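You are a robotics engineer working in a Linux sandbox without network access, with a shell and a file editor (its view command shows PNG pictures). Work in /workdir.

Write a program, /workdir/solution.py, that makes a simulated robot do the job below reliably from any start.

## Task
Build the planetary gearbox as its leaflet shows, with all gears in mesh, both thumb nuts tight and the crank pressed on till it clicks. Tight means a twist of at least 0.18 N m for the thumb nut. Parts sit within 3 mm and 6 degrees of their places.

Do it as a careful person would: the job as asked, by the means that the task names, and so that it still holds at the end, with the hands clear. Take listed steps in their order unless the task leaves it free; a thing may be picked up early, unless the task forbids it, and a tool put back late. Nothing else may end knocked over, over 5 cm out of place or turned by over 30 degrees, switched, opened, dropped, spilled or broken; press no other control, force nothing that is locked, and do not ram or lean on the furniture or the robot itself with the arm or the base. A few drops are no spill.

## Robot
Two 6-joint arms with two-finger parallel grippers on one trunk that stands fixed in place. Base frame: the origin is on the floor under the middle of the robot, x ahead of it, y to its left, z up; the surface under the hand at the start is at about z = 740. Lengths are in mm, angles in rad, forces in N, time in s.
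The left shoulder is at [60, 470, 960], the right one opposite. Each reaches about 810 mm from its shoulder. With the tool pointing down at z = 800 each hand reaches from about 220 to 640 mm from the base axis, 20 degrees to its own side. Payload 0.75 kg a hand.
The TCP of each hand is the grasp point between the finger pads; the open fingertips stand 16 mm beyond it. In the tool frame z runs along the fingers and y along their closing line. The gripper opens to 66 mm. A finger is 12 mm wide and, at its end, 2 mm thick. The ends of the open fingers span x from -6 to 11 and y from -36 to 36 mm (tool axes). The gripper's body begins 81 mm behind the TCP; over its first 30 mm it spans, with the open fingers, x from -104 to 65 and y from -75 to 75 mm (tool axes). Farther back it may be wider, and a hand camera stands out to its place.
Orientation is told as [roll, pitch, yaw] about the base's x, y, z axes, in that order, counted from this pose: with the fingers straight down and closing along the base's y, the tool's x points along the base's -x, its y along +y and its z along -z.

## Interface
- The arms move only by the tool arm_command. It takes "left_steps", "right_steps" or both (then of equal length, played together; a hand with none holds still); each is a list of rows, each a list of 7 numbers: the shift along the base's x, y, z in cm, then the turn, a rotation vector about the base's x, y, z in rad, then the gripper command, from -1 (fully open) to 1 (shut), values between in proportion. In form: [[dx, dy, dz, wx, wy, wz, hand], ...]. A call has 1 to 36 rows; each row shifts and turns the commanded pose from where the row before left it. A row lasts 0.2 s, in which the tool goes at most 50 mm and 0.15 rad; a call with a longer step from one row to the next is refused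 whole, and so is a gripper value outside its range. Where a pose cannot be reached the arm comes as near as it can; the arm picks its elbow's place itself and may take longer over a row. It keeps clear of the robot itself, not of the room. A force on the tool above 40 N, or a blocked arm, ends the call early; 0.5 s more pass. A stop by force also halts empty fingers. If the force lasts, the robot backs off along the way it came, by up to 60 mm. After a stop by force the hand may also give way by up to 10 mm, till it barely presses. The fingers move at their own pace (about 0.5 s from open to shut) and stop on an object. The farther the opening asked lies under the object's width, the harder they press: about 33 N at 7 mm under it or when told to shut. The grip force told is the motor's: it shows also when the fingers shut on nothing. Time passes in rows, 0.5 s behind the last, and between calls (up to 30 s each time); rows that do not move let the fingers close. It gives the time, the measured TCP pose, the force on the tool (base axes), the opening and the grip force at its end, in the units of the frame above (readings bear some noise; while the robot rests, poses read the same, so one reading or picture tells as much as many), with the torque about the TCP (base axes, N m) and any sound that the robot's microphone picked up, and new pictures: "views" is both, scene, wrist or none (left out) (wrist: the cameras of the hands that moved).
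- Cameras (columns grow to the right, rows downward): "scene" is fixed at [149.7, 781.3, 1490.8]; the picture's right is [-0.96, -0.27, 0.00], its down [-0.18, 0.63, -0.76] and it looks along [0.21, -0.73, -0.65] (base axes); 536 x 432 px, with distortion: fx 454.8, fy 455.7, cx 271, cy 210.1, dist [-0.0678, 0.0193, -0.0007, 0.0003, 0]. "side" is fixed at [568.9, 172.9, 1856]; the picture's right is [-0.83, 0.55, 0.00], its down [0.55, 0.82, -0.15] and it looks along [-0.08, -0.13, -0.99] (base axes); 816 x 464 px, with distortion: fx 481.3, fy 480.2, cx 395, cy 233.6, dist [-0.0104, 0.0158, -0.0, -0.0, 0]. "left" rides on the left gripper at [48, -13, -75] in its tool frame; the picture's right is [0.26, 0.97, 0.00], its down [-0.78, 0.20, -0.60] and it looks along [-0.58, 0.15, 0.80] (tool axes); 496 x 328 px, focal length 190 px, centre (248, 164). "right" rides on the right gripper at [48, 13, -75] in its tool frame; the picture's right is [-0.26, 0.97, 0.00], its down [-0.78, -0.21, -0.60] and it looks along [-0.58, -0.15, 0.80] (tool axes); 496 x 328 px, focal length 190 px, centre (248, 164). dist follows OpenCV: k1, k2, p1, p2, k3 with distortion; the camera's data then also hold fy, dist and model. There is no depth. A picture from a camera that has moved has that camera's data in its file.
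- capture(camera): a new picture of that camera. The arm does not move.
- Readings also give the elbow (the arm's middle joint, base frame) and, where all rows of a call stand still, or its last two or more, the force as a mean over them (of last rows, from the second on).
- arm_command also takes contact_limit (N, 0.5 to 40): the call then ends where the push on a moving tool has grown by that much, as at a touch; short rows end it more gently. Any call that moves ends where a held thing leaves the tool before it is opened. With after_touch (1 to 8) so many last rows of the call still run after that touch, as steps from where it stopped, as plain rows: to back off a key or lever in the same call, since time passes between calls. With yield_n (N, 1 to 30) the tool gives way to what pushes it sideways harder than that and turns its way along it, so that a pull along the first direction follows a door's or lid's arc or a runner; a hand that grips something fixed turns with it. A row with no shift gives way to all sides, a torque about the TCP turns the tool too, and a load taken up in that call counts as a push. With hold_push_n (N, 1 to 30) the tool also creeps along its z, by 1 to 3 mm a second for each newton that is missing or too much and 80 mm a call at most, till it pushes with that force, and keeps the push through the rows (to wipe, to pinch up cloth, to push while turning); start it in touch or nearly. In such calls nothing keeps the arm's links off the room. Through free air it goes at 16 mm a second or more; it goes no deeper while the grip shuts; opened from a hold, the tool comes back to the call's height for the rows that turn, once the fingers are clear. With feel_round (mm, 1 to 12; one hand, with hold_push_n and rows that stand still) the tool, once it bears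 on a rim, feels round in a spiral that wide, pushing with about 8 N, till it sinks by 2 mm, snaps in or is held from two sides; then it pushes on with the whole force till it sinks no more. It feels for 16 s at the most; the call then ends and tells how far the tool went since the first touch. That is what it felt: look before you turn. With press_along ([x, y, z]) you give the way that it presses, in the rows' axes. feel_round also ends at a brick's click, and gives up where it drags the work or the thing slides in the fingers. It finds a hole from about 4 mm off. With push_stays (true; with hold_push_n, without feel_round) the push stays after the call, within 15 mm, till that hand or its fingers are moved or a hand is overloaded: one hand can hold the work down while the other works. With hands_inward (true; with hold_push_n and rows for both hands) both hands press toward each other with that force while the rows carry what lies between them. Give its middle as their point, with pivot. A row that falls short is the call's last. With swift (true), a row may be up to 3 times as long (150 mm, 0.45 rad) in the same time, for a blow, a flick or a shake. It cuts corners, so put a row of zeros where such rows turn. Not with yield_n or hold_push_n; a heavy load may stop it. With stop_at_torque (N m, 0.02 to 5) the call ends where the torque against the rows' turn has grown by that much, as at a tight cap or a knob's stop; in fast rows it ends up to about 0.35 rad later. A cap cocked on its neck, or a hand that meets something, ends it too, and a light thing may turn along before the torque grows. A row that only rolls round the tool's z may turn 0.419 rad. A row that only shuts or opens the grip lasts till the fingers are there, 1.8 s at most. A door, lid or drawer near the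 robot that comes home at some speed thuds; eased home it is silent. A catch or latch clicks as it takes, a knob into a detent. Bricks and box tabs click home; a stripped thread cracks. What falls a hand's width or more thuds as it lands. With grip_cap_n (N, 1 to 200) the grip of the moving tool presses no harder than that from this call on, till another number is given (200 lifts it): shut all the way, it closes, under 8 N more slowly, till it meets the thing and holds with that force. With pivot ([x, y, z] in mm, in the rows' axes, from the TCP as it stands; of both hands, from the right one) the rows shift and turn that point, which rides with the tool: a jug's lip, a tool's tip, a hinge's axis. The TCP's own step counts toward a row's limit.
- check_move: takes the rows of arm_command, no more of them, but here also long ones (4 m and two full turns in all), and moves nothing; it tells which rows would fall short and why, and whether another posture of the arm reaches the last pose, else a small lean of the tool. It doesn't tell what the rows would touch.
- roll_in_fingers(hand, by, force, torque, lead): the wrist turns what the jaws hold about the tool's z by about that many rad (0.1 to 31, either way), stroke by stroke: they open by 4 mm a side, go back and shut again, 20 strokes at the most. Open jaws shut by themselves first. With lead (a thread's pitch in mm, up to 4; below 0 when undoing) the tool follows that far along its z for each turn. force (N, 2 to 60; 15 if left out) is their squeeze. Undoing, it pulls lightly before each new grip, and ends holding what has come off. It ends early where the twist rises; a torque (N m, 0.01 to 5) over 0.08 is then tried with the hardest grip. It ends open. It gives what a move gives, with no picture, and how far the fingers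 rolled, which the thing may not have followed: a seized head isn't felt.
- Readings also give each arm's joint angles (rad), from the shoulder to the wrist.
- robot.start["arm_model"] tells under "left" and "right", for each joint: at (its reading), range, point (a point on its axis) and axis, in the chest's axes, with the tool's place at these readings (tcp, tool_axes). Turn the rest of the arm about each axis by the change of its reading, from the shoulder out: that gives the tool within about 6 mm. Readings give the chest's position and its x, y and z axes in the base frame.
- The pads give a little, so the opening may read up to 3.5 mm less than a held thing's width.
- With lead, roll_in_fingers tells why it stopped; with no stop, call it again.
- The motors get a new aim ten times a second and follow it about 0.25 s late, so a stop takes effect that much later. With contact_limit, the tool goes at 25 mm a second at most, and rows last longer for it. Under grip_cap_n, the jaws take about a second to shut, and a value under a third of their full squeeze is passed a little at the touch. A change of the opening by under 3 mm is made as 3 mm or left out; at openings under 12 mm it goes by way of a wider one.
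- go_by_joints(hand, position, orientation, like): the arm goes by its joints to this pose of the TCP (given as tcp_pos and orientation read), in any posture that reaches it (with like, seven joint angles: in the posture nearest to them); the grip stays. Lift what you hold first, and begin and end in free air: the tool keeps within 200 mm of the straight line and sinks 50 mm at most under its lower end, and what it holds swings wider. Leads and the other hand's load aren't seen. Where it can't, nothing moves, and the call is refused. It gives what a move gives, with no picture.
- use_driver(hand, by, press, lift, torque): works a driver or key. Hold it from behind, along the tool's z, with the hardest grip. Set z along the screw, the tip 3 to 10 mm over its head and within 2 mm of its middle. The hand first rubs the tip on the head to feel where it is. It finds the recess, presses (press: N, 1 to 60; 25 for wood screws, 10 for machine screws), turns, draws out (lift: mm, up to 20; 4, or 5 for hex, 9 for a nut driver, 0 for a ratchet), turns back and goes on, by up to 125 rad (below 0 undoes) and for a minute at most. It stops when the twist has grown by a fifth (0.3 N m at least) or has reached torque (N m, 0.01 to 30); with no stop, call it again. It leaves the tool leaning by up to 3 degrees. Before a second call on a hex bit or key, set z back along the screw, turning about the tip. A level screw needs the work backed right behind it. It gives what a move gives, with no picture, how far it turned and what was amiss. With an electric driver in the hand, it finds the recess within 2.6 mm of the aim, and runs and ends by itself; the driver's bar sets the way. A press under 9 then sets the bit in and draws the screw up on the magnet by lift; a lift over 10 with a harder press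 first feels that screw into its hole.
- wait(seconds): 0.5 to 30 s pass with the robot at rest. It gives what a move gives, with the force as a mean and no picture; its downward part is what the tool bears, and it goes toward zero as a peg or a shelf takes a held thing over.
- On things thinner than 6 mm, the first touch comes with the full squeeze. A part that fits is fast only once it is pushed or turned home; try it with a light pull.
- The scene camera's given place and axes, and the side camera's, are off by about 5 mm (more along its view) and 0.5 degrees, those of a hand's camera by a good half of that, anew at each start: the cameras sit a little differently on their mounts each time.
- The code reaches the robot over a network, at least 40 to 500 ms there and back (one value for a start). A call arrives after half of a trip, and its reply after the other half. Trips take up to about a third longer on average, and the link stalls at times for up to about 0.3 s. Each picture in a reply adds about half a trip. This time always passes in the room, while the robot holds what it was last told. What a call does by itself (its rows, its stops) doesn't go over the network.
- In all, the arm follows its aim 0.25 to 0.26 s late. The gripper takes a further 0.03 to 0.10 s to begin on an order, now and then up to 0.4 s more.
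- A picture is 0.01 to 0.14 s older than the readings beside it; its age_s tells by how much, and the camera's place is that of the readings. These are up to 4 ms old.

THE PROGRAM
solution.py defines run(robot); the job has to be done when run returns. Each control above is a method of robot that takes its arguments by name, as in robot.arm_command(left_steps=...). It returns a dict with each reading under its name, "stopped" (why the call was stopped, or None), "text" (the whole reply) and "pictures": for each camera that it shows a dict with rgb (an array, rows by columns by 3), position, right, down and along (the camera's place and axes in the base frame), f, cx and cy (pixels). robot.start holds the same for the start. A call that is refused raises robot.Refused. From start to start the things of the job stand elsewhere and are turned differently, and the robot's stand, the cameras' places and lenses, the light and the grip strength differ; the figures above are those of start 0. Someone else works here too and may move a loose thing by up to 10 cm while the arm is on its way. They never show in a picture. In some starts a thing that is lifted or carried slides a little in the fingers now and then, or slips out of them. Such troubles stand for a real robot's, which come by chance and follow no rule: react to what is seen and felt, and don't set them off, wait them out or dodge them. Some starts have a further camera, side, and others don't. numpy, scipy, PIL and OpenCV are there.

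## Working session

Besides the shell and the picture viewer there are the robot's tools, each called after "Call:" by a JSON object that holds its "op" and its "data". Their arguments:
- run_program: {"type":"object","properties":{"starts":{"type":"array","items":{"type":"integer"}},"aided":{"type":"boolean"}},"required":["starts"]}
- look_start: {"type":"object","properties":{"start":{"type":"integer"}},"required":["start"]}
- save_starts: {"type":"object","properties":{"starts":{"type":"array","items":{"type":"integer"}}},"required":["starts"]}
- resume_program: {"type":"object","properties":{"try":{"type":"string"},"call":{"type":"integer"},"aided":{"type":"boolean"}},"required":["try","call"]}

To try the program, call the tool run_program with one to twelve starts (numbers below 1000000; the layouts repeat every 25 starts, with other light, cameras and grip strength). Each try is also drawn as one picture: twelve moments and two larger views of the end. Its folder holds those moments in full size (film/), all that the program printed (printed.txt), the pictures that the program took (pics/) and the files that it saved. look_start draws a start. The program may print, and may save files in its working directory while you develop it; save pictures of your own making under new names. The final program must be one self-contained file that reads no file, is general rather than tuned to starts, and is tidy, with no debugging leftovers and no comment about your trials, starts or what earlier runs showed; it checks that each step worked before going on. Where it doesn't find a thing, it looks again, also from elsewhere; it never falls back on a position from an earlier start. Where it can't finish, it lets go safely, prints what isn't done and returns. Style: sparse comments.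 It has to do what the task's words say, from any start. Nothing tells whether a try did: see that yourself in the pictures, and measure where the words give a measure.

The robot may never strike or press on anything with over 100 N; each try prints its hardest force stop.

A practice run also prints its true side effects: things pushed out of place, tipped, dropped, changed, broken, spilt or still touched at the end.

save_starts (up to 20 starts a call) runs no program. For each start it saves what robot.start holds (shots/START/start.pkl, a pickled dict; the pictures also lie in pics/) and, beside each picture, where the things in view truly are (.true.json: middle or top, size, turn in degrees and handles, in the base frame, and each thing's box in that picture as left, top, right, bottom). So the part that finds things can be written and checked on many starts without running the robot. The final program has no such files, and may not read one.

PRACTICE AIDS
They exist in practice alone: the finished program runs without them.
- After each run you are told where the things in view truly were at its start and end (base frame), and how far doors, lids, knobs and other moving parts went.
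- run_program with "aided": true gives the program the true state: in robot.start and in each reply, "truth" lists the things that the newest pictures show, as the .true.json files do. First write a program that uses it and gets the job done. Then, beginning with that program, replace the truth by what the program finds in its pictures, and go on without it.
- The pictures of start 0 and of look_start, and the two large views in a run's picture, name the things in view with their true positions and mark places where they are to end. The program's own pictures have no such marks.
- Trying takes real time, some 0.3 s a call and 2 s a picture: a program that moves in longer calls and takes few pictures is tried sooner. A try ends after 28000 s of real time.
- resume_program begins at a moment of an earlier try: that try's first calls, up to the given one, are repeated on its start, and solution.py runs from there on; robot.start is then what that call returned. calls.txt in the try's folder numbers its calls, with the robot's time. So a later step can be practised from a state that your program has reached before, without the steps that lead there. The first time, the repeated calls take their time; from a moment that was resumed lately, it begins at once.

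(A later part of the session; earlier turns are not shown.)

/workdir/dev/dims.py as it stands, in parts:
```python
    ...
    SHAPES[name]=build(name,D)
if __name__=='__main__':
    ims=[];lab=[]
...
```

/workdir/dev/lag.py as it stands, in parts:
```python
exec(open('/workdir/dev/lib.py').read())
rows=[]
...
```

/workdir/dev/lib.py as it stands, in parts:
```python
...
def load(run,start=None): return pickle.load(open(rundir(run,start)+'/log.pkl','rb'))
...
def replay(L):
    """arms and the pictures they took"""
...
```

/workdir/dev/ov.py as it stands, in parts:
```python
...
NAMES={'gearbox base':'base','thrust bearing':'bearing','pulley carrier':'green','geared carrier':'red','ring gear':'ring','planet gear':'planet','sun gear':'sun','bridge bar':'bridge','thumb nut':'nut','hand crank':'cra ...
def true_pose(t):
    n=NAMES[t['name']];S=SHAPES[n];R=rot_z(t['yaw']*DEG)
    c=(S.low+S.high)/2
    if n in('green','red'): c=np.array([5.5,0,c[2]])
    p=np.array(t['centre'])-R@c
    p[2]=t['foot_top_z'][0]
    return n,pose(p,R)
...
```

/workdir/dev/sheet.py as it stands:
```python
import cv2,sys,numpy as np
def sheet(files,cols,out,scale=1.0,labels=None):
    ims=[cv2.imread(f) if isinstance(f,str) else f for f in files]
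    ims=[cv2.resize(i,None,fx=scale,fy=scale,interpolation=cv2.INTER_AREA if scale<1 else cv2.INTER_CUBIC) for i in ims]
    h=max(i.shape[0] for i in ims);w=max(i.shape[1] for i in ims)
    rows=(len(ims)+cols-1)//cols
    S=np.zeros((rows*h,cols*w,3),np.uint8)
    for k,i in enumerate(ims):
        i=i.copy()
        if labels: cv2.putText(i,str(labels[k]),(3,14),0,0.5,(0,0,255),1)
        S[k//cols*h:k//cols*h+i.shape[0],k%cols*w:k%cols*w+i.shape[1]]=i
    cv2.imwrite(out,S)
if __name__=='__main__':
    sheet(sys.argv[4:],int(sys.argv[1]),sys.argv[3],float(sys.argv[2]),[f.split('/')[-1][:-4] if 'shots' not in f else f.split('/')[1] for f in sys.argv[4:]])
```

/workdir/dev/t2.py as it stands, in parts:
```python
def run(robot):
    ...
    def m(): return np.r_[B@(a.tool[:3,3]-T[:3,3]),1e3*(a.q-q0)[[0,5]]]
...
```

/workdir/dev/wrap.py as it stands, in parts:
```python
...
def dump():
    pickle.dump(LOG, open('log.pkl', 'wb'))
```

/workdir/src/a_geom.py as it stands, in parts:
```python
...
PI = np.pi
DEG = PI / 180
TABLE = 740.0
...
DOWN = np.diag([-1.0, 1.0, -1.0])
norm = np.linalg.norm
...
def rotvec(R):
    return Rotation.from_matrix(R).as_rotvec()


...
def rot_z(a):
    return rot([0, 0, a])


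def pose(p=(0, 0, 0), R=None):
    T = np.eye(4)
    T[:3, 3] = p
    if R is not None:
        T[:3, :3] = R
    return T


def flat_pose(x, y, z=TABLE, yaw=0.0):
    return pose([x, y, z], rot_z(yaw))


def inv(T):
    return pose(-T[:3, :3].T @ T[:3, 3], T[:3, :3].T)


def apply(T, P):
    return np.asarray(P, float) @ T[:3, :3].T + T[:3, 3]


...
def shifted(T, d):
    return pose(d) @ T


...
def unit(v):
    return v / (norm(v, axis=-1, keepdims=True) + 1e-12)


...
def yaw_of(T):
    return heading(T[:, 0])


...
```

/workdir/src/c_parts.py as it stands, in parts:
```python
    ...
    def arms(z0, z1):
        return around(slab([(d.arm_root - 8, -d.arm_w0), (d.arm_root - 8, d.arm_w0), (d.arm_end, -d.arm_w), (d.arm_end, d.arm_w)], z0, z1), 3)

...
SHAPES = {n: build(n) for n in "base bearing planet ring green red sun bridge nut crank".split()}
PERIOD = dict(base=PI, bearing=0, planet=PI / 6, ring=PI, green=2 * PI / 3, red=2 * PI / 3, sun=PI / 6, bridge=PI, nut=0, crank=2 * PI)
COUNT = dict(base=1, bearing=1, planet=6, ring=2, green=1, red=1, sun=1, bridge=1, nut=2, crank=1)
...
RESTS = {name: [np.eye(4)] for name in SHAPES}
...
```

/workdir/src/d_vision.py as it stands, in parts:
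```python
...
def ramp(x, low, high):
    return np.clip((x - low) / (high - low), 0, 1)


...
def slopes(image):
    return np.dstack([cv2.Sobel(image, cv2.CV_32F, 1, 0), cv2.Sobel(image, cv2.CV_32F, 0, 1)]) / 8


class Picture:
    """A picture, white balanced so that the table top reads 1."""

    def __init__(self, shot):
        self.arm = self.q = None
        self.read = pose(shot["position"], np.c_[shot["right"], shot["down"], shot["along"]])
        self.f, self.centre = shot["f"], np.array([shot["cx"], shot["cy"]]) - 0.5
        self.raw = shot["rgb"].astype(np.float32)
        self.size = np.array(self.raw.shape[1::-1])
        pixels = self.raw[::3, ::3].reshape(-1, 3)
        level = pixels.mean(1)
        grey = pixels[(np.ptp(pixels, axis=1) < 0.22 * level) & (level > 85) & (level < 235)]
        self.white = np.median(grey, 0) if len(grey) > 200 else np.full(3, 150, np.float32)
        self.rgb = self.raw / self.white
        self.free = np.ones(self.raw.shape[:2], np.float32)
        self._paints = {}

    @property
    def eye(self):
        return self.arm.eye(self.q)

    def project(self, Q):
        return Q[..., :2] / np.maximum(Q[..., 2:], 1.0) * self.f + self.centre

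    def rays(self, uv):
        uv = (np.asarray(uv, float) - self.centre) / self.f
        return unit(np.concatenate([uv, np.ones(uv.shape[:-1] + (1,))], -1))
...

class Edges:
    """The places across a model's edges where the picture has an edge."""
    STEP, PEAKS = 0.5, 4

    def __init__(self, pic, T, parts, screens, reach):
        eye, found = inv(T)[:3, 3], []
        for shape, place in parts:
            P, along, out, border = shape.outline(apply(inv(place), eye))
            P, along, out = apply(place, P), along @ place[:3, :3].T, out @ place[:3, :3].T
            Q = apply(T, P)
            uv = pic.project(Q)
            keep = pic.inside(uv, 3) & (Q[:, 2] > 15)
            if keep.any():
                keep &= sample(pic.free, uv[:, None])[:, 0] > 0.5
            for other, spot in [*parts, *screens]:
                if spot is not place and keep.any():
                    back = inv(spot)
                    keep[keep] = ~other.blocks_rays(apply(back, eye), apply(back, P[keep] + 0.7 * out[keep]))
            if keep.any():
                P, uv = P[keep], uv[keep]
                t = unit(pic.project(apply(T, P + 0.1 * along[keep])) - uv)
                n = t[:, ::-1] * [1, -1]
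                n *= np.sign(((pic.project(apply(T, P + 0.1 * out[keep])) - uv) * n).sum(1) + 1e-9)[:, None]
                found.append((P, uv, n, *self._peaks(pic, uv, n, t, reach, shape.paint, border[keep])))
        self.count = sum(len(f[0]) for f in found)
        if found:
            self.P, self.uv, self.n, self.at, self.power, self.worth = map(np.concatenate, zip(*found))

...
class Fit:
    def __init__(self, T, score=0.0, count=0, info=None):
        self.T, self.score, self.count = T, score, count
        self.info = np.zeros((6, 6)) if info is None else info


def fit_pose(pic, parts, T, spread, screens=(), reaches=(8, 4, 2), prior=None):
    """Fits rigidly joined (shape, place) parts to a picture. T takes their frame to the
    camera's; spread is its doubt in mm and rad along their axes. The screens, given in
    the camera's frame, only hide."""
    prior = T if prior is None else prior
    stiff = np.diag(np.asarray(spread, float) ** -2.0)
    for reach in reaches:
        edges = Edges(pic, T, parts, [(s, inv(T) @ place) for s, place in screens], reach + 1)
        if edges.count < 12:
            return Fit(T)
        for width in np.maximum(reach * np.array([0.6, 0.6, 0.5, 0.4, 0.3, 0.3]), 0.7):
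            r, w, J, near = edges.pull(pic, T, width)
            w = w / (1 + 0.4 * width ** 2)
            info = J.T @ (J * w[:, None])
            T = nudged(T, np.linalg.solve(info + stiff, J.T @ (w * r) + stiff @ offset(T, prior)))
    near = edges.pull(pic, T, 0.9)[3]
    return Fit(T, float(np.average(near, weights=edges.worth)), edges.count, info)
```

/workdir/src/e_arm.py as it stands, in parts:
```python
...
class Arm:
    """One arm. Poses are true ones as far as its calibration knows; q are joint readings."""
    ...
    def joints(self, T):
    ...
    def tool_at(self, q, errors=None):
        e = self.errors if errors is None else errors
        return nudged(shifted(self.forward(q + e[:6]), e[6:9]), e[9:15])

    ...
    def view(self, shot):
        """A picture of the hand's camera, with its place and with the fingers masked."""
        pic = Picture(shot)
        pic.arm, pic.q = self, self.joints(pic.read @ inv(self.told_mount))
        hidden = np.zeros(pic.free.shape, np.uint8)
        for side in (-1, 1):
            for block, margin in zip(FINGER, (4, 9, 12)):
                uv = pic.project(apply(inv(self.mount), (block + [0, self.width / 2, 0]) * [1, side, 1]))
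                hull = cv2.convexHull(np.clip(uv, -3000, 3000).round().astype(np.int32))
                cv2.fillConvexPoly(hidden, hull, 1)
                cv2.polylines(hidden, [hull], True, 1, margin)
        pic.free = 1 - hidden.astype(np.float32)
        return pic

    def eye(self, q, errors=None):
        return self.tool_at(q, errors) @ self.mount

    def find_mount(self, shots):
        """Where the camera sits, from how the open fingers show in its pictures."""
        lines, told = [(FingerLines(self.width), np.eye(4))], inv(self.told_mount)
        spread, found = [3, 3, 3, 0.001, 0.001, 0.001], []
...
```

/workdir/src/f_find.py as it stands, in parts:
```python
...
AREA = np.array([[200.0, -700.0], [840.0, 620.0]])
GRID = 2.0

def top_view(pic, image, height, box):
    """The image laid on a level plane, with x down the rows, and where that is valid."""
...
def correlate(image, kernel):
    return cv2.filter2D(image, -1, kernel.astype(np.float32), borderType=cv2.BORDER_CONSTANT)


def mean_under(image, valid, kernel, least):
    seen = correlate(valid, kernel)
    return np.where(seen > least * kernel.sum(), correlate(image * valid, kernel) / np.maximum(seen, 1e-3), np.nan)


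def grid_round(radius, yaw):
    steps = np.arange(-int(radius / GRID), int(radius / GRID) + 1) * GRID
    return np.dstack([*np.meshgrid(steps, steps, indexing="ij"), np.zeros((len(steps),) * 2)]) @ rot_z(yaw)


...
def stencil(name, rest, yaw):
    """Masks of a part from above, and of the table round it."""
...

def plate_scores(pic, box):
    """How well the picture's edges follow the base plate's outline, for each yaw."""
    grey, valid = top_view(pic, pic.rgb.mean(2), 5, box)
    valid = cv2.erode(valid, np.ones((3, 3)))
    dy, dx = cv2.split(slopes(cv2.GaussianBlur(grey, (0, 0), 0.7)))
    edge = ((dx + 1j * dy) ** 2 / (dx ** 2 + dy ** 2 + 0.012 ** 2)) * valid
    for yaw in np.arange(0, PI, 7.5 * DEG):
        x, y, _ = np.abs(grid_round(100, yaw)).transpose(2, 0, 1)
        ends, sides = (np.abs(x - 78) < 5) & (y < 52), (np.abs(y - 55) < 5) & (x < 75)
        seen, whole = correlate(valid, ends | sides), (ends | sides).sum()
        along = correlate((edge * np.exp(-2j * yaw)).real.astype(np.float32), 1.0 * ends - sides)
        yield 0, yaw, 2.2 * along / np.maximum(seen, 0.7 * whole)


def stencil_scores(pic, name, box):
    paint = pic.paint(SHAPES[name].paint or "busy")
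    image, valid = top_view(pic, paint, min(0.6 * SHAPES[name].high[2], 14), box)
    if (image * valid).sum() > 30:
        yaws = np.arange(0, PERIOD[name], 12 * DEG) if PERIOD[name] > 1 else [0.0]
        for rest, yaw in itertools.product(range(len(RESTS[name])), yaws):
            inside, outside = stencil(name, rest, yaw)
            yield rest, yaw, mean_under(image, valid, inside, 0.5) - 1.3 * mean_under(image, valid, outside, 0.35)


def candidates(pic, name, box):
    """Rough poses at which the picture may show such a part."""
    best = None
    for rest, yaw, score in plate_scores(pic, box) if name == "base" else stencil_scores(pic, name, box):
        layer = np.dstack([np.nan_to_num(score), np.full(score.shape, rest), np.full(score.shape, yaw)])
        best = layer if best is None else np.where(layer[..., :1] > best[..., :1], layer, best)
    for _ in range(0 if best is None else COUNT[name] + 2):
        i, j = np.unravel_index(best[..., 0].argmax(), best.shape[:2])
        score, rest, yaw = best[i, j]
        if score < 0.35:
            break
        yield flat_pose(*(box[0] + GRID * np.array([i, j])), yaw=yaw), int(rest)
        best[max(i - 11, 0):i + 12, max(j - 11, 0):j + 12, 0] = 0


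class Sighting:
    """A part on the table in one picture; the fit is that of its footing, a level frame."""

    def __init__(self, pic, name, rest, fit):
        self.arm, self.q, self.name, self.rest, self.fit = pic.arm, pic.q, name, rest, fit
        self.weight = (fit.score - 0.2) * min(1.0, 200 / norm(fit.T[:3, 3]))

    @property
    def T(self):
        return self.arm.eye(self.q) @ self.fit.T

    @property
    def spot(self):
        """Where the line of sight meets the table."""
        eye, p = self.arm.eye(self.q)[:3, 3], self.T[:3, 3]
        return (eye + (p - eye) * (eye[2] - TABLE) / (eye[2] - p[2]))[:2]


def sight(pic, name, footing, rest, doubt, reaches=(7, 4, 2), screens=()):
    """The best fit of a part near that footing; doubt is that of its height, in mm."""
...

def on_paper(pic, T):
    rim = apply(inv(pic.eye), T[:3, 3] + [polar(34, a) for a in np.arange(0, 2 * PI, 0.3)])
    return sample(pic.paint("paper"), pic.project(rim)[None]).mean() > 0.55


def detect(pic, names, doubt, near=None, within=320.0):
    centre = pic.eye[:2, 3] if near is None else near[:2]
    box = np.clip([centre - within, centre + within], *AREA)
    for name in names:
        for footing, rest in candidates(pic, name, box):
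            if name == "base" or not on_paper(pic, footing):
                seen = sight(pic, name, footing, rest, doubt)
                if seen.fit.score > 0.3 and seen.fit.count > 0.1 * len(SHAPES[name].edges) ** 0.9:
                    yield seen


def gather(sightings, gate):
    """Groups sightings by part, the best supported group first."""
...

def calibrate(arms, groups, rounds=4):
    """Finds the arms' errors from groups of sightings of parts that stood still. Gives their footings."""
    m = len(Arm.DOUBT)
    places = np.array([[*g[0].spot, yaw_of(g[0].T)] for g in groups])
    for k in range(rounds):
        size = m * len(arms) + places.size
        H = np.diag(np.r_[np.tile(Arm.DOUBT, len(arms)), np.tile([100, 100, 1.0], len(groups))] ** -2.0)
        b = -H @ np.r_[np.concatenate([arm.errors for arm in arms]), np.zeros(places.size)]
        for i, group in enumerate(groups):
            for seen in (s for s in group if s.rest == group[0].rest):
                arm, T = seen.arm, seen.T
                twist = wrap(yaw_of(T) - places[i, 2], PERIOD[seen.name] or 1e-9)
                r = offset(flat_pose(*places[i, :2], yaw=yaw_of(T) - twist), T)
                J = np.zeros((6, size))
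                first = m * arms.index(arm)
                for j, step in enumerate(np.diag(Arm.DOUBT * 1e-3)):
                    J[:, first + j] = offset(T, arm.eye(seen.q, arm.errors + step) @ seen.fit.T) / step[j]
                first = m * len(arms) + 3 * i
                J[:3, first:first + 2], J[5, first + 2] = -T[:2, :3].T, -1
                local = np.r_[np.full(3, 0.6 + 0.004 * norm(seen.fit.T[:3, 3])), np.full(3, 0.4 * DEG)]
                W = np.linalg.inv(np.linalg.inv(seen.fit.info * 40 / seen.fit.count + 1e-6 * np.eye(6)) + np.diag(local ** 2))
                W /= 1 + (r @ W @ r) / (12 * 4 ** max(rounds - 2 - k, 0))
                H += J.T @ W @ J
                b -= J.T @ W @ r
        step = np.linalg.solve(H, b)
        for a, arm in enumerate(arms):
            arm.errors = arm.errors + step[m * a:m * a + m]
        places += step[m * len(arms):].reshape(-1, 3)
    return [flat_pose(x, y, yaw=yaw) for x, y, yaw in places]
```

View /workdir/dev/v/a.png

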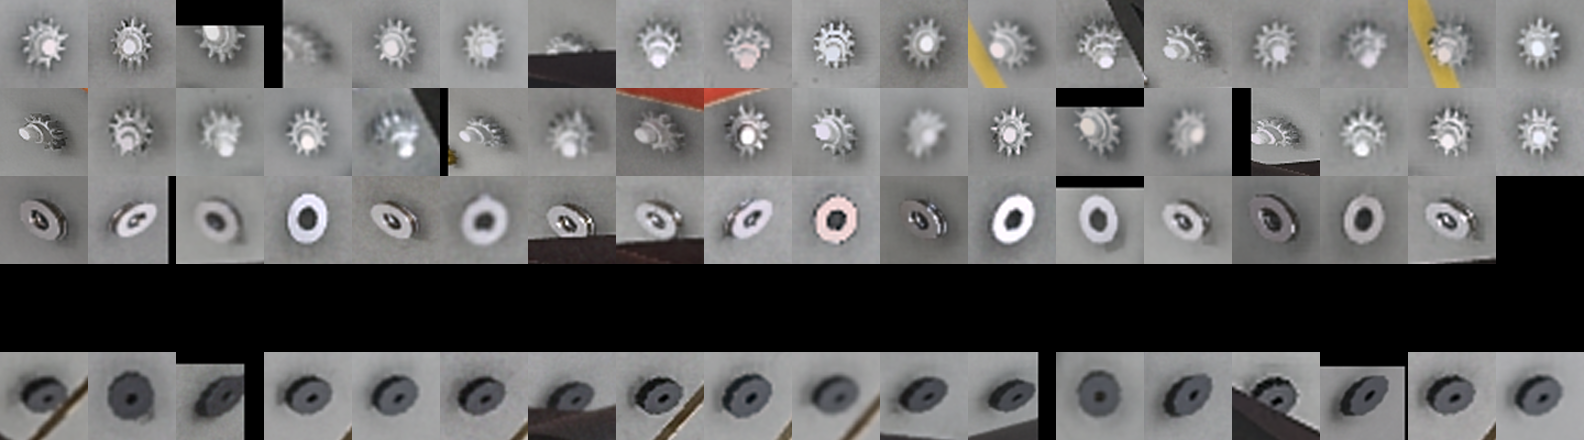

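```bash
cd /workdir; python3 - <<'E'
s=open('src/d_vision.py').read()
a=s.index('class Picture:');b=s.index('    @property\n    def eye')
s=s[:a]+'''class Picture:
    """A picture, white balanced so that the table top reads 1."""

    def __init__(self, shot):
        self.arm = self.q = None
        self.read = pose(shot["position"], np.c_[shot["right"], shot["down"], shot["along"]])
        self.f, self.centre = shot["f"], np.array([shot["cx"], shot["cy"]]) - 0.5
        self.raw = shot["rgb"].astype(np.float32)
        self.size = np.array(self.raw.shape[1::-1])
        self.free = np.ones(self.raw.shape[:2], np.float32)
        self.balance(self.raw[::3, ::3].reshape(-1, 3))

    def balance(self, pixels):
        level = pixels.mean(1)
        grey = pixels[(np.ptp(pixels, axis=1) < 0.22 * level) & (level > 75) & (level < 235)]
        self.rgb = self.raw / (np.median(grey, 0) if len(grey) > 100 else np.full(3, 150, np.float32))
        self._paints = {}

'''+s[b:]
a=s.index('            hue = ');b=s.index('class Edges')
s=s[:a]+'''            low = np.minimum(np.minimum(r, g), b)
            hue, tint = (g - b) / np.maximum(r - b, 0.02), (top - 0.08 - low) / top
            self._paints[name] = {
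                "yellow": lambda: ramp((r - b) / top, 0.18, 0.38) * ramp(hue, 0.48, 0.6) * ramp(hue, 1.2, 1.05),
                "orange": lambda: ramp((r - b) / top, 0.25, 0.45) * ramp(hue, 0.15, 0.24) * ramp(hue, 0.58, 0.48),
                "red": lambda: ramp((r - g) / top, 0.15, 0.33) * ramp(hue, 0.24, 0.14),
                "green": lambda: ramp((g - r) / top, 0.12, 0.28) * ramp((g - b) / top, 0.08, 0.18),
                "blue": lambda: ramp((b - r) / top, 0.2, 0.38) * ramp((b - g) / top, 0.1, 0.2),
                "black": lambda: ramp(top, 0.9, 0.65) * ramp(tint, 0.4, 0.25),
                "paper": lambda: ramp(low, 1.12, 1.3),
                "table": lambda: ramp(low, 0.5, 0.65) * ramp(low, 1.35, 1.18) * ramp(tint, 0.25, 0.15),
                "metal": lambda: cv2.dilate(ramp(norm(slopes(g), axis=2), 0.012, 0.04), np.ones((3, 3)))
                * ramp(cv2.blur(tint, (5, 5)), 0.26, 0.16) * ramp(cv2.blur(g, (7, 7)), 0.55, 0.7),
            }[name]().astype(np.float32)
        return self._paints[name]


'''+s[b:]
open('src/d_vision.py','w').write(s)
s=open('src/e_arm.py').read()
s=s.replace('''        pic.free = 1 - hidden.astype(np.float32)
''','''        pic.free = 1 - hidden.astype(np.float32)
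        v, u = np.nonzero(pic.free[::4, ::4])
        eye = pic.eye
        rays = pic.rays(4 * np.c_[u, v]) @ eye[:3, :3].T
        x = eye[0, 3] + rays[:, 0] * (eye[2, 3] - TABLE) / np.maximum(-rays[:, 2], 1e-3)
        near = (x > 250) & (x < 660)
        if near.sum() > 400:
            pic.balance(pic.raw[4 * v[near], 4 * u[near]])
''')
open('src/e_arm.py','w').write(s)
s=open('src/f_find.py').read()
a=s.index('def stencil_scores');b=s.index('def candidates')
s=s[:a]+'''def stencil_scores(pic, name, box):
    layers = np.dstack([pic.paint(SHAPES[name].paint or "metal"), pic.paint("table")])
    layers, valid = top_view(pic, layers, min(0.6 * SHAPES[name].high[2], 14), box)
    paint, table = cv2.split(layers)
    if (paint * valid).sum() > 30:
        yaws = np.arange(0, PERIOD[name], 12 * DEG) if PERIOD[name] > 1 else [0.0]
        for rest, yaw in itertools.product(range(len(RESTS[name])), yaws):
            inside, outside = stencil(name, rest, yaw)
            clutter = mean_under(paint + 0.6 * (1 - table), valid, outside, 0.35)
            yield rest, yaw, mean_under(paint, valid, inside, 0.55) - clutter


'''+s[b:]
a=s.index('def on_paper');b=s.index('def detect')
s=s[:a]+s[b:]
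s=s.replace('''            if name == "base" or not on_paper(pic, footing):
                seen = sight(pic, name, footing, rest, doubt)
                if seen.fit.score > 0.3 and seen.fit.count > 0.1 * len(SHAPES[name].edges) ** 0.9:
                    yield seen
''','''            seen = sight(pic, name, footing, rest, doubt)
            seen.rough = rough
            if seen.fit.score > 0.3:
                yield seen
''').replace("for footing, rest in candidates","for footing, rest, rough in candidates").replace("yaw=yaw), int(rest)","yaw=yaw), int(rest), score")
open('src/f_find.py','w').write(s)
E
cat > dev/det.py <<'E'
exec(open('/workdir/dev/lib.py').read())
def truths(L):
    T={}
    for e in L:
        for t in (e.get('reply') or {}).get('truth') or []:
            if t['name'] in NAMES: T[(t['name'],tuple(t['centre']))]=t
    return [(NAMES[t['name']],true_pose(t)[1] if t['tilt']<10 else pose(t['centre'])) for t in T.values()]
def analyse(run,s):
    L=load(run,s);arms,pics=replay(L);A=list(arms.values());t0=time.time()
    S=[x for p in pics for x in detect(p,SHAPES,10)];t1=time.time()
    for gate in(35,18):
        G=gather(S,gate);left=dict(COUNT);use=[]
        for g in G:
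            if left[g[0].name]>0 and all(norm(g[0].spot-u[0].spot)>30 for u in use): left[g[0].name]-=1;use.append(g)
        F=calibrate(A,use)
    print('start',s,len(S),'t',round(t1-t0,1),round(time.time()-t1,1))
    TT=truths(L)
    if not any(n=='crank' for n,T in TT): TT+=[('crank',f) for u,f in zip(use,F) if u[0].name=='crank']
    for x in S: x.ok=any(m==x.name and norm(T[:2,3]-x.spot)<(30 if m=='crank' else 12) for m,T in TT)
    return [(x.name,x.ok,x.rough,x.fit.score,x.fit.count,*x.spot,x.rest) for x in S]
if __name__=='__main__':
    import multiprocessing as mp
    cv2.setNumThreads(1)
    R=sum(mp.Pool(2).starmap(analyse,[(sys.argv[1],s) for s in sys.argv[2:]]),[])
    for n in SHAPES:
        for ok in(True,False):
            X=np.array([r[2:] for r in R if r[0]==n and r[1]==ok])
            if len(X): print(f'{n:8}',int(ok),len(X),*[np.percentile(X[:,k],[0,20,50] if ok else [50,80,100]) for k in range(3)],'far',(X[:,3]>680).sum())
    pickle.dump(R,open('dev/det.pkl','wb'))
E
export OMP_NUM_THREADS=1 OPENBLAS_NUM_THREADS=1; python3 dev/det.py 9 0 1 2 3
```

```text
start 1 157 t 63.1 2.5
start 2 180 t 69.7 2.6
start 0 172 t 67.1 2.4
start 3 170 t 78.4 2.5
base     1 19 [0.81 0.98 1.11] [0.36 0.59 0.66] [179.  265.6 365. ] far 0
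base     0 111 [0.98 1.12 1.33] [0.39 0.46 0.87] [385. 507. 571.] far 67
bearing  1 15 [0.43 0.59 0.66] [0.42 0.52 0.69] [ 27.  144.8 160. ] far 0
bearing  0 93 [0.51 0.63 0.86] [0.45 0.53 0.68] [154. 158. 163.] far 25
planet   1 119 [0.42 0.88 0.98] [0.44 0.61 0.67] [ 66.  167.6 250. ] far 12
planet   0 4 [0.43 0.44 0.44] [0.5  0.51 0.52] [216. 227. 242.] far 3
ring     1 33 [0.47 0.7  0.81] [0.41 0.58 0.69] [359.  472.4 623. ] far 0
green    1 20 [0.46 0.68 0.78] [0.41 0.56 0.62] [197.  342.2 372.5] far 6
red      1 19 [0.57 0.66 0.77] [0.39 0.48 0.57] [125.  171.8 256. ] far 0
sun      1 14 [0.45 0.58 0.71] [0.37 0.51 0.55] [172.  277.2 303. ] far 0
sun      0 79 [0.56 0.68 0.97] [0.36 0.42 0.63] [286. 305. 322.] far 20
bridge   1 13 [0.49 0.6  0.85] [0.44 0.56 0.67] [129.  208.8 231. ] far 0
bridge   0 17 [0.64 0.67 0.72] [0.42 0.53 0.58] [245.  321.6 340. ] far 0
nut      1 37 [0.59 0.91 0.97] [0.5  0.66 0.77] [102. 143. 146.] far 0
nut      0 29 [0.46 0.58 0.95] [0.4  0.48 0.87] [122.  147.4 173. ] far 8
crank    1 33 [0.37 0.74 0.88] [0.33 0.4  0.54] [ 99. 195. 271.] far 0
crank    0 24 [0.8  0.82 0.93] [0.4  0.44 0.6 ] [206.  261.8 284. ] far 0
```

```bash
cd /workdir; cat > dev/prof.py <<'E'
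exec(open('/workdir/dev/lib.py').read())
L=load(9,1);arms,pics=replay(L)
import cProfile,pstats
cProfile.run('S=[x for p in pics[5:12] for x in detect(p,SHAPES,10)]','/tmp/p');print(len(S))
pstats.Stats('/tmp/p').sort_stats('cumtime').print_stats(22)
E
python3 dev/prof.py | cut -c1-150 | tail -26
```

```text
   ncalls  tottime  percall  cumtime  percall filename:lineno(function)
        1    0.000    0.000   27.337   27.337 {built-in method builtins.exec}
        1    0.000    0.000   27.336   27.336 <string>:1(<module>)
       61    0.002    0.000   27.336    0.448 <string>:798(detect)
      183    0.848    0.005   22.427    0.123 <string>:755(candidates)
      791    0.141    0.000   19.116    0.024 <string>:743(stencil_scores)
     3248    0.025    0.000   18.311    0.006 <string>:705(correlate)
     3248   18.259    0.006   18.259    0.006 {filter2D}
     1456    0.495    0.000   17.432    0.012 <string>:709(mean_under)
      113    0.004    0.000    4.905    0.043 <string>:788(sight)
      187    0.124    0.001    4.872    0.026 <string>:436(fit_pose)
      561    0.068    0.000    2.709    0.005 <string>:374(__init__)
      175    0.111    0.001    1.721    0.010 <string>:729(plate_scores)
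      561    0.162    0.000    1.557    0.003 <string>:193(outline)
     1122    0.348    0.000    1.001    0.001 <string>:178(blocks_rays)
      561    0.224    0.000    0.955    0.002 <string>:398(_peaks)
     3553    0.185    0.000    0.904    0.000 <string>:419(pull)
     3138    0.595    0.000    0.902    0.000 <string>:173(holds)
     3366    0.020    0.000    0.892    0.000 <string>:61(offset)
    51554    0.775    0.000    0.775    0.000 {method 'reduce' of 'numpy.ufunc' objects}
     3366    0.224    0.000    0.747    0.000 <string>:24(rotvec)
      144    0.095    0.001    0.743    0.005 <string>:719(stencil)
       70    0.030    0.000    0.641    0.009 <string>:693(top_view)
```

```bash
cd /workdir; python3 - <<'E'
s=open('src/a_geom.py').read()
s=s.replace('''    return Rotation.from_matrix(R).as_rotvec()
''','''    axis = np.array([R[2, 1] - R[1, 2], R[0, 2] - R[2, 0], R[1, 0] - R[0, 1]]) / 2
    cosine = (np.trace(R) - 1) / 2
    return unit(axis) * np.arctan2(norm(axis), cosine) if cosine > -0.9 else Rotation.from_matrix(R).as_rotvec()
''')
open('src/a_geom.py','w').write(s)
s=open('src/d_vision.py').read()
s=s.replace('''        eye, found = inv(T)[:3, 3], []
''','''        eye, found, whole = inv(T)[:3, 3], [], 1
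''').replace('''            Q = apply(T, P)
            uv = pic.project(Q)
''','''            Q, whole = apply(T, P), whole + len(P)
            uv = pic.project(Q)
''').replace('''        if found:
''','''        self.share = self.count / whole
        if found:
''').replace('''count=0, info=None):
        self.T, self.score, self.count = T, score, count''','''count=0, share=0.0, info=None):
        self.T, self.score, self.count, self.share = T, score, count, share''').replace("edges.count, info)","edges.count, edges.share, info)")
open('src/d_vision.py','w').write(s)
s=open('src/f_find.py').read()
a=s.index('def plate_scores');b=s.index('class Sighting')
s=s[:a]+'''def window(mask, pad):
    i, j = np.nonzero(mask)
    return np.s_[max(i.min() - pad, 0):i.max() + pad, max(j.min() - pad, 0):j.max() + pad]


def plate_scores(pic, box):
    """How well the picture's edges follow the base plate's outline, for each yaw."""
    grey, valid = top_view(pic, pic.rgb.mean(2), 5, box)
    valid = cv2.erode(valid, np.ones((3, 3)))
    if valid.any():
        part = window(valid, 15)
        dy, dx = cv2.split(slopes(cv2.GaussianBlur(grey[part], (0, 0), 0.7)))
        edge = ((dx + 1j * dy) ** 2 / (dx ** 2 + dy ** 2 + 0.012 ** 2)) * valid[part]
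        for yaw in np.arange(0, PI, 7.5 * DEG):
            x, y, _ = np.abs(grid_round(100, yaw)).transpose(2, 0, 1)
            ends, sides = (np.abs(x - 78) < 5) & (y < 52), (np.abs(y - 55) < 5) & (x < 75)
            along = correlate((edge * np.exp(-2j * yaw)).real.astype(np.float32), 1.0 * ends - sides)
            yield part, 0, yaw, 1.8 * along / (ends | sides).sum()


def stencil_scores(pic, name, box):
    """How well the picture's paint fills the part's outline with bare table round it."""
    layers = np.dstack([pic.paint(SHAPES[name].paint or "metal"), pic.paint("table")])
    layers, valid = top_view(pic, layers, min(0.6 * SHAPES[name].high[2], 14), box)
    solid = cv2.erode(layers[..., 0] * valid, np.ones((3, 3))) > 0.6
    if solid.sum() > 8:
        part = window(solid, len(stencil(name, 0, 0.0)[0]) // 2)
        paint, table = cv2.split(layers[part])
        yaws = np.arange(0, PERIOD[name], 12 * DEG) if PERIOD[name] > 1 else [0.0]
        for rest, yaw in itertools.product(range(len(RESTS[name])), yaws):
            inside, outside = stencil(name, rest, yaw)
            clutter = mean_under(paint + 0.6 * (1 - table), valid[part], outside, 0.35)
            yield part, rest, yaw, mean_under(paint, valid[part], inside, 0.55) - clutter


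def candidates(pic, name, box):
    """Rough footings at which the picture may show such a part."""
    best = np.zeros((*np.ceil((box[1] - box[0]) / GRID).astype(int), 3))
    for part, rest, yaw, score in plate_scores(pic, box) if name == "base" else stencil_scores(pic, name, box):
        better = score > best[part][..., 0]
        best[part][better] = np.c_[score[better], np.tile([rest, yaw], (better.sum(), 1))]
    clear = int(max(SHAPES[name].high[0], 22) / GRID)
    for _ in range(COUNT[name] + 2):
        i, j = np.unravel_index(best[..., 0].argmax(), best.shape[:2])
        score, rest, yaw = best[i, j]
        if score < 0.45:
            break
        yield flat_pose(*(box[0] + GRID * np.array([i, j])), yaw=yaw), int(rest), score
        best[max(i - clear, 0):i + clear + 1, max(j - clear, 0):j + clear + 1, 0] = 0


'''+s[b:]
s=s.replace("self.weight = (fit.score - 0.2) * min(1.0, 200 / norm(fit.T[:3, 3]))","self.weight = max(fit.score - 0.3, 0) * fit.share * min(1.0, 250 / norm(fit.T[:3, 3]))")
s=s.replace('''            seen.rough = rough
            if seen.fit.score > 0.3:''','''            seen.weight *= min(rough, 0.8) / 0.8
            if seen.weight > 0.03:''')
s=s.replace("GRID = 2.0","GRID = 2.5")
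s=s.replace('''def calibrate(''','''def choose(groups, wanted):
    """The best groups, so many of each name, that don't stand in one another. Painted parts go first."""
    chosen = []
    for group in sorted(groups, key=lambda g: g[0].name in ("sun", "bearing")):
        name, T = group[0].name, group[0].T
        if sum(g[0].name == name for g in chosen) < wanted.get(name, 0) and not any(overlap(name, T, g[0].name, g[0].T) for g in chosen):
            chosen.append(group)
    return chosen


def overlap(name, T, other, U):
    def covers(name, T, point):
        p = apply(inv(T), point)[:2]
        return ((p > SHAPES[name].low[:2] - 8) & (p < SHAPES[name].high[:2] + 8)).all()
    return covers(name, T, U[:3, 3]) or covers(other, U, T[:3, 3])


def calibrate(''')
open('src/f_find.py','w').write(s)
s=open('dev/det.py').read()
a=s.index('    for gate');b=s.index("    print('start'")
s=s[:a]+'''    for gate in(35,18):
        use=choose(gather(S,gate),COUNT);F=calibrate(A,use)
'''+s[b:]
a=s.index('    for x in S: x.ok')
s=s[:a]+'''    G=gather(S,15);use=choose(G,COUNT);out=[]
    ok=lambda g:any(m==g[0].name and norm(T[:2,3]-g[0].spot)<(30 if m=='crank' else 12) for m,T in TT)
    for n in SHAPES:
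        w=lambda g:sum(x.weight for x in g)
        rest=[w(g) for g in G if g[0].name==n and g not in use and not any(overlap(n,g[0].T,u[0].name,u[0].T) for u in use)]
        mine=[g for g in use if g[0].name==n]
        out.append(f"{n} {'' if len(mine)==COUNT[n] and all(map(ok,mine)) else 'BAD '}{min(map(w,mine),default=0):.2f}/{max(rest,default=0):.2f}")
    print(s,' '.join(out))
    for a in A: print('   ',a.name,a.errors[:6]/DEG,a.errors[6:12],a.errors[12:]/DEG)
    pickle.dump(([a.errors for a in A],[(g[0].name,g[0].rest,f) for g,f in zip(use,calibrate(A,use))]),open(f'dev/v/cal{s}.pkl','wb'))
if __name__=='__main__':
    import multiprocessing as mp
    cv2.setNumThreads(1)
    mp.Pool(2).starmap(analyse,[(sys.argv[1],s) for s in sys.argv[2:]])
'''
open('dev/det.py','w').write(s)
E
export OMP_NUM_THREADS=1 OPENBLAS_NUM_THREADS=1; python3 dev/det.py 9 0 1 2 3
```

```text
start 0 103 t 15.5 1.0
0 base 0.99/0.27 bearing 0.75/0.17 planet 0.50/0.00 ring 0.78/0.00 green 1.41/0.00 red 0.82/0.00 sun 0.60/0.05 bridge 0.40/0.00 nut 1.35/0.33 crank 1.35/0.00
    left [-1.58 -0.42  0.33  3.86 -1.32  1.85] [ 0.05  1.14 -0.24  0.14 -0.1  -0.12] [ 0.12 -0.17 -0.05]
    right [-0.91  0.25 -1.07  3.65 -1.19 -0.62] [-0.05 -1.14  0.41  0.96 -0.81 -0.21] [ 0.14  0.06 -0.02]
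start 3 110 t 14.7 1.5
3 base 0.98/0.13 bearing 0.85/0.17 planet 0.48/0.00 ring 0.57/0.00 green 0.63/0.00 red 0.73/0.00 sun 0.99/0.00 bridge 0.40/0.00 nut 1.33/0.00 crank 0.90/0.00
    left [-0.01 -0.19  0.15  0.15 -2.4   0.82] [-0.04 -0.13  0.39  0.1  -0.25 -0.07] [-0.01  0.14 -0.02]
    right [ 0.39  0.25 -0.93 -2.09 -0.02 -0.8 ] [ 0.04  0.13  0.01 -0.51  0.56 -0.24] [-0.11  0.05 -0.02]
start 1 98 t 12.1 1.0
1 base 0.95/0.13 bearing 0.58/0.08 planet 0.88/0.00 ring 0.48/0.00 green 0.93/0.00 red 0.70/0.00 sun 0.41/0.09 bridge 0.55/0.00 nut 1.68/0.09 crank 0.70/0.08
    left [-0.14 -0.03  0.31  0.53  0.36  1.  ] [ 0.    0.91  2.06  0.35 -0.22 -0.07] [ 0.07 -0.02 -0.03]
    right [ 0.54  0.23 -0.34 -2.    1.49 -2.21] [-0.   -0.91  0.37  0.13  0.61 -0.38] [-0.09  0.33 -0.06]
start 2 111 t 15.4 1.3
2 base 0.89/0.17 bearing 0.94/0.18 planet 0.80/0.00 ring 0.63/0.00 green 1.10/0.00 red 0.58/0.00 sun 0.55/0.04 bridge 1.18/0.00 nut 0.98/0.00 crank 1.53/0.00
    left [-0.04  0.13  0.19 -0.72 -0.59  0.8 ] [ 0.09  0.39  1.02  0.14 -0.71 -0.37] [-0.14 -0.39 -0.02]
    right [ 0.42 -0.1   0.06 -0.7  -2.16  0.73] [-0.09 -0.39  1.24  0.68 -0.29 -0.45] [0.1  0.06 0.02]
```

```bash
cd /workdir; cat >> src/f_find.py <<'E'


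def find_leaflet(pics):
    """The middle of the leaflet's lower edge, with x pointing behind it, or None."""
    views = [top_view(pic, pic.paint("paper"), 0, AREA) for pic in pics]
    seen = sum(valid for _, valid in views)
    paper = (sum(image * valid for image, valid in views) / np.maximum(seen, 1))[int(350 / GRID):]
    best = 0.25, None
    for yaw in np.arange(-40, 41, 2) * DEG:
        x, y, _ = grid_round(LEAFLET_HALF + 35, yaw).transpose(2, 0, 1)
        on = (x > 0) & (x < 22) & (np.abs(y) < LEAFLET_HALF)
        off = (x > -25) & (x < 10) & (np.abs(y) < LEAFLET_HALF + 25) & ~on
        score = correlate(paper, on / on.sum() - off / off.sum())
        i, j = np.unravel_index(score.argmax(), score.shape)
        if score[i, j] > best[0]:
            best = score[i, j], flat_pose(*(AREA[0] + [350, 0] + GRID * np.array([i, j])), yaw=yaw)
    return best[1]
E
sed -i 's/^GRID = 2.5/GRID = 2.5\nLEAFLET_HALF = 212.0/' src/f_find.py
python3 - <<'E'
exec(open('/workdir/dev/lib.py').read())
ims=[]
for s in range(4):
    L=load(9,s);arms,pics=replay(L);E,parts=pickle.load(open(f'dev/v/cal{s}.pkl','rb'))
    for a,e in zip(arms.values(),E): a.errors=e
    V=[top_view(p,p.rgb,0,AREA) for p in pics];m=sum(i*v[...,None] for i,v in V)/np.maximum(sum(v for i,v in V),1)[...,None]
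    im=cv2.resize(np.clip(m[:,:,::-1]*140,0,255).astype(np.uint8),None,fx=1.5,fy=1.5)
    t=time.time();T=find_leaflet(pics);print(T[:2,3],yaw_of(T)/DEG,time.time()-t)
    P=(apply(T,[[0,-212,0],[0,212,0]])[:,:2]-AREA[0])/GRID*1.5
    for p in P: cv2.circle(im,(int(p[1]),int(p[0])),3,(255,0,255),-1)
    ims.append(im)
sheet(ims,2,'dev/v/a.png')
E
```

```text
[680.  30.] -4.0 0.6521618366241455
[695.  35.] -2.0 0.6318106651306152
[725.  122.5] 2.0 0.5969748497009277
[ 732.5 -122.5] 0.0 0.4930891990661621
```

View /workdir/dev/v/a.png

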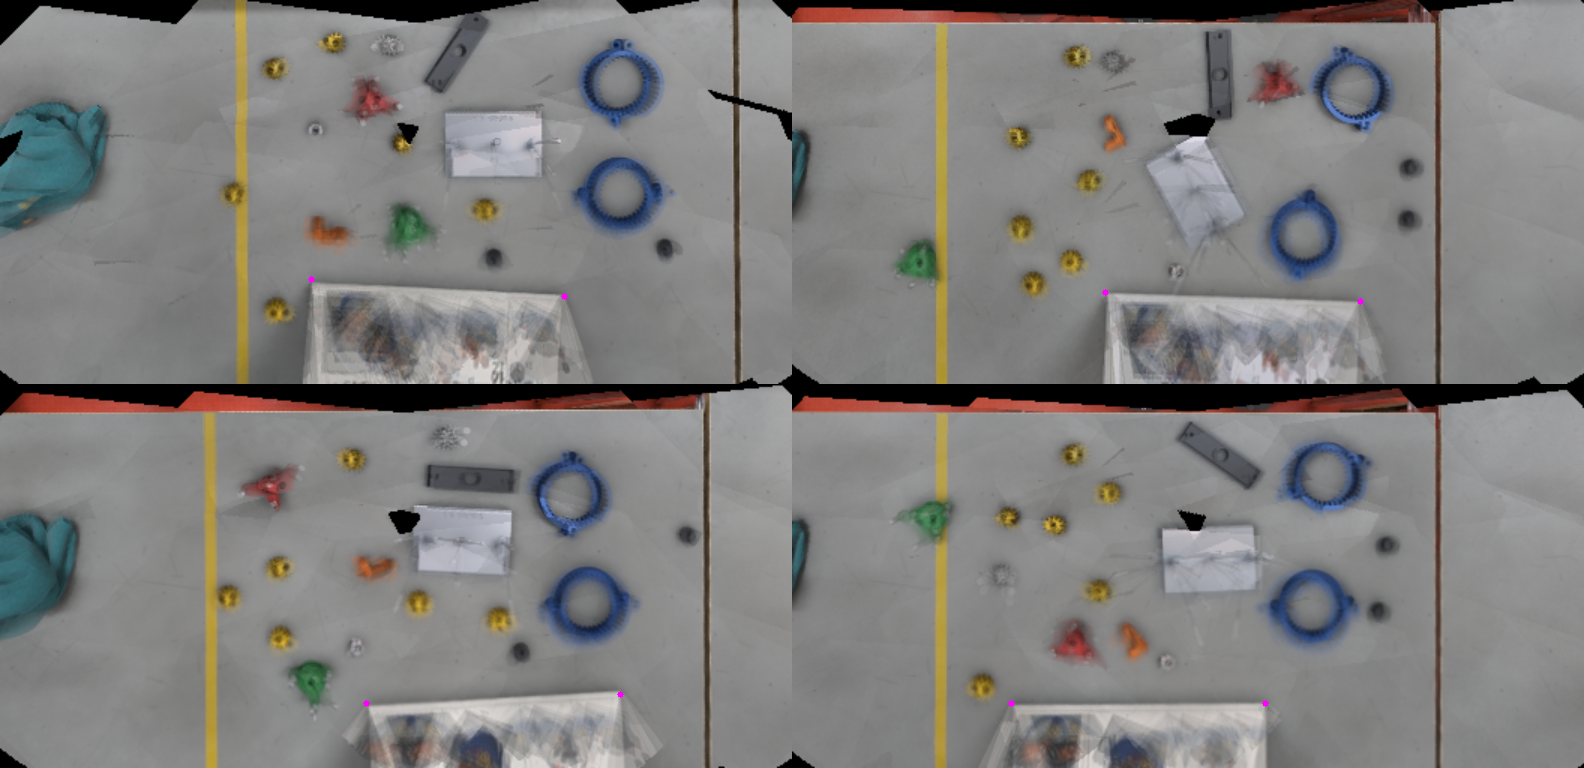

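```bash
cd /workdir; cat > dev/layouts.py <<'E'
def layout(s):
    T={}
    for s2 in (s,s+25):
        got={}
        for f in glob.glob(f'/workdir/shots/{s2}/pics/*.true.json'):
            for t in json.load(open(f))['things']:
                if t['name'] in NAMES: got[(t['name'],tuple(t['centre']))]=t
        if len(got)>len(T): T=got
    return [(NAMES[t['name']],true_pose(t)[1] if t['tilt']<10 else flat_pose(*t['centre'][:2])) for t in T.values()]
E
python3 - <<'E'
exec(open('/workdir/dev/lib.py').read());exec(open('dev/layouts.py').read())
ims=[]
col=dict(base=(200,200,200),bearing=(255,255,0),planet=(0,220,255),ring=(255,80,0),green=(0,200,0),red=(0,0,255),sun=(255,255,255),bridge=(90,90,90),nut=(150,0,150),crank=(0,128,255))
for s in range(25):
    im=np.full((170,340,3),30,np.uint8);P=lambda p:(int((520-p[1])*.3),int((780-p[0])*.3))
    for y in(470,-470): cv2.circle(im,P((60,y)),int(590*.3),(70,70,70),1)
    for n,T in layout(s):
        E=apply(T,SHAPES[n].edges[:,:3]);cv2.polylines(im,[cv2.convexHull(np.array([P(p) for p in E]))],True,col[n],1)
    cv2.putText(im,str(s),(3,14),0,.5,(255,255,255));cv2.rectangle(im,(0,0),(339,169),(120,120,120));ims.append(im)
sheet(ims,5,'dev/v/a.png')
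E
```

```text
(no output)
```

View /workdir/dev/v/a.png

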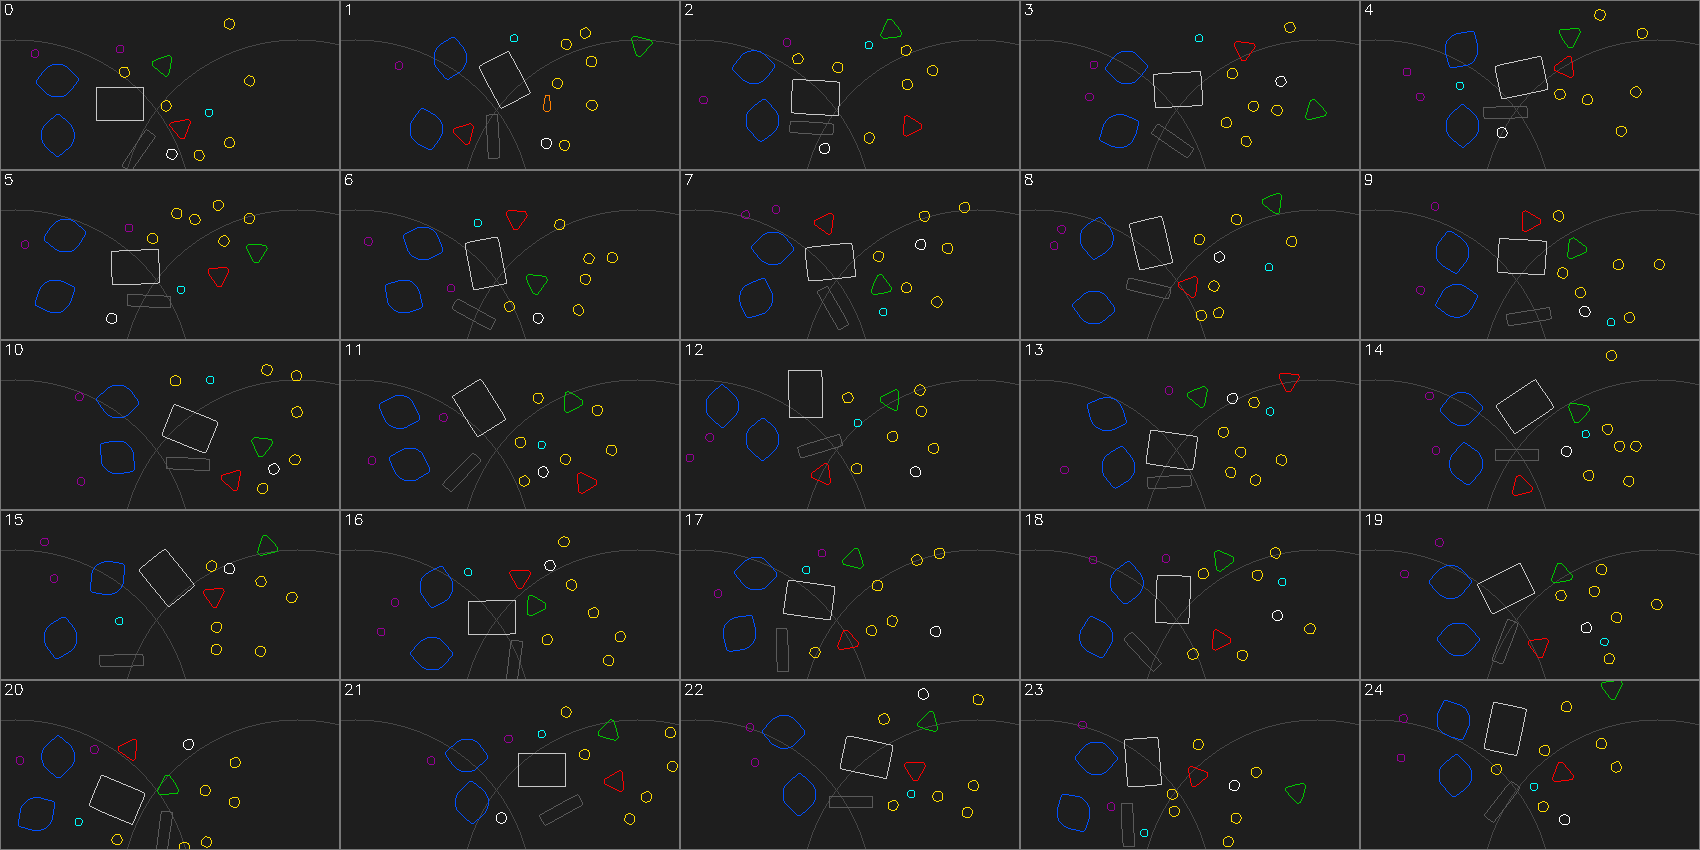

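```bash
cd /workdir; python3 - <<'E'
exec(open('/workdir/dev/lib.py').read())
import ov
L=ov.load(8);O=[r for r in L if r.get('tag')=='other']
idx=[i for i,r in enumerate(L) if r.get('tag')=='other']
ims=[]
class W:
    def __init__(s,B): s.B=B
for r,Tr in zip(O,[pose([330,-60,900],DOWN),pose([330,-60,900],rot_z(1.57)@DOWN),pose([330,-60,900],rot_z(2.3)@DOWN)]):
    p=Picture(r['pictures']['left']);im=(255*(p.raw[:,:,::-1]/255.)**0.6).astype(np.uint8)
    k=4;im=cv2.resize(im[130:328,110:290],None,fx=k,fy=k,interpolation=cv2.INTER_CUBIC)
    # align by eye: correct for the arms' known errors
    al,ar=[Arm.__new__(Arm) for _ in range(2)]
    for a,s,e in((al,-1,[-1.14,-1.03,1.24,3.69,-1.61,1.77]),(ar,1,[-0.77,-1.26,1.06,3.68,-1.64,0])):
        a.side=s;a.shoulder=np.array([60,-470.*s,960]);a.errors=np.r_[np.radians(e),np.zeros(9)]
    M=pose([48.1,-12.75,-74.5],np.array([[.26,-.78,-.58],[.97,.21,.15],[0,-.6,.8]]));M[:3,:3]=Rotation.from_matrix(M[:3,:3]).as_matrix()
    eye=al.tool_at(al.joints(p.read@inv(M)))@pose([1.2,-.5,.3])@M;T=inv(eye)@ar.tool_at(ar.joints(shifted(Tr,[0,0,-6])))
    def line(a,b,c):
        u=(p.project(apply(T,np.array([a,b],float)))-[110,130]+.5)*k;cv2.line(im,tuple(u[0].astype(int)),tuple(u[1].astype(int)),c,1)
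    for z in(16,-81,-111,-141): line([-104,0,z],[65,0,z],(0,255,0));line([0,-75,z],[0,75,z],(255,0,255))
    for x in(-104,-60,0,65): line([x,0,16],[x,0,-141],(0,255,255))
    ims.append(im)
sheet(ims,3,'dev/v/a.png',0.75)
E
```

```text
(no output)
```

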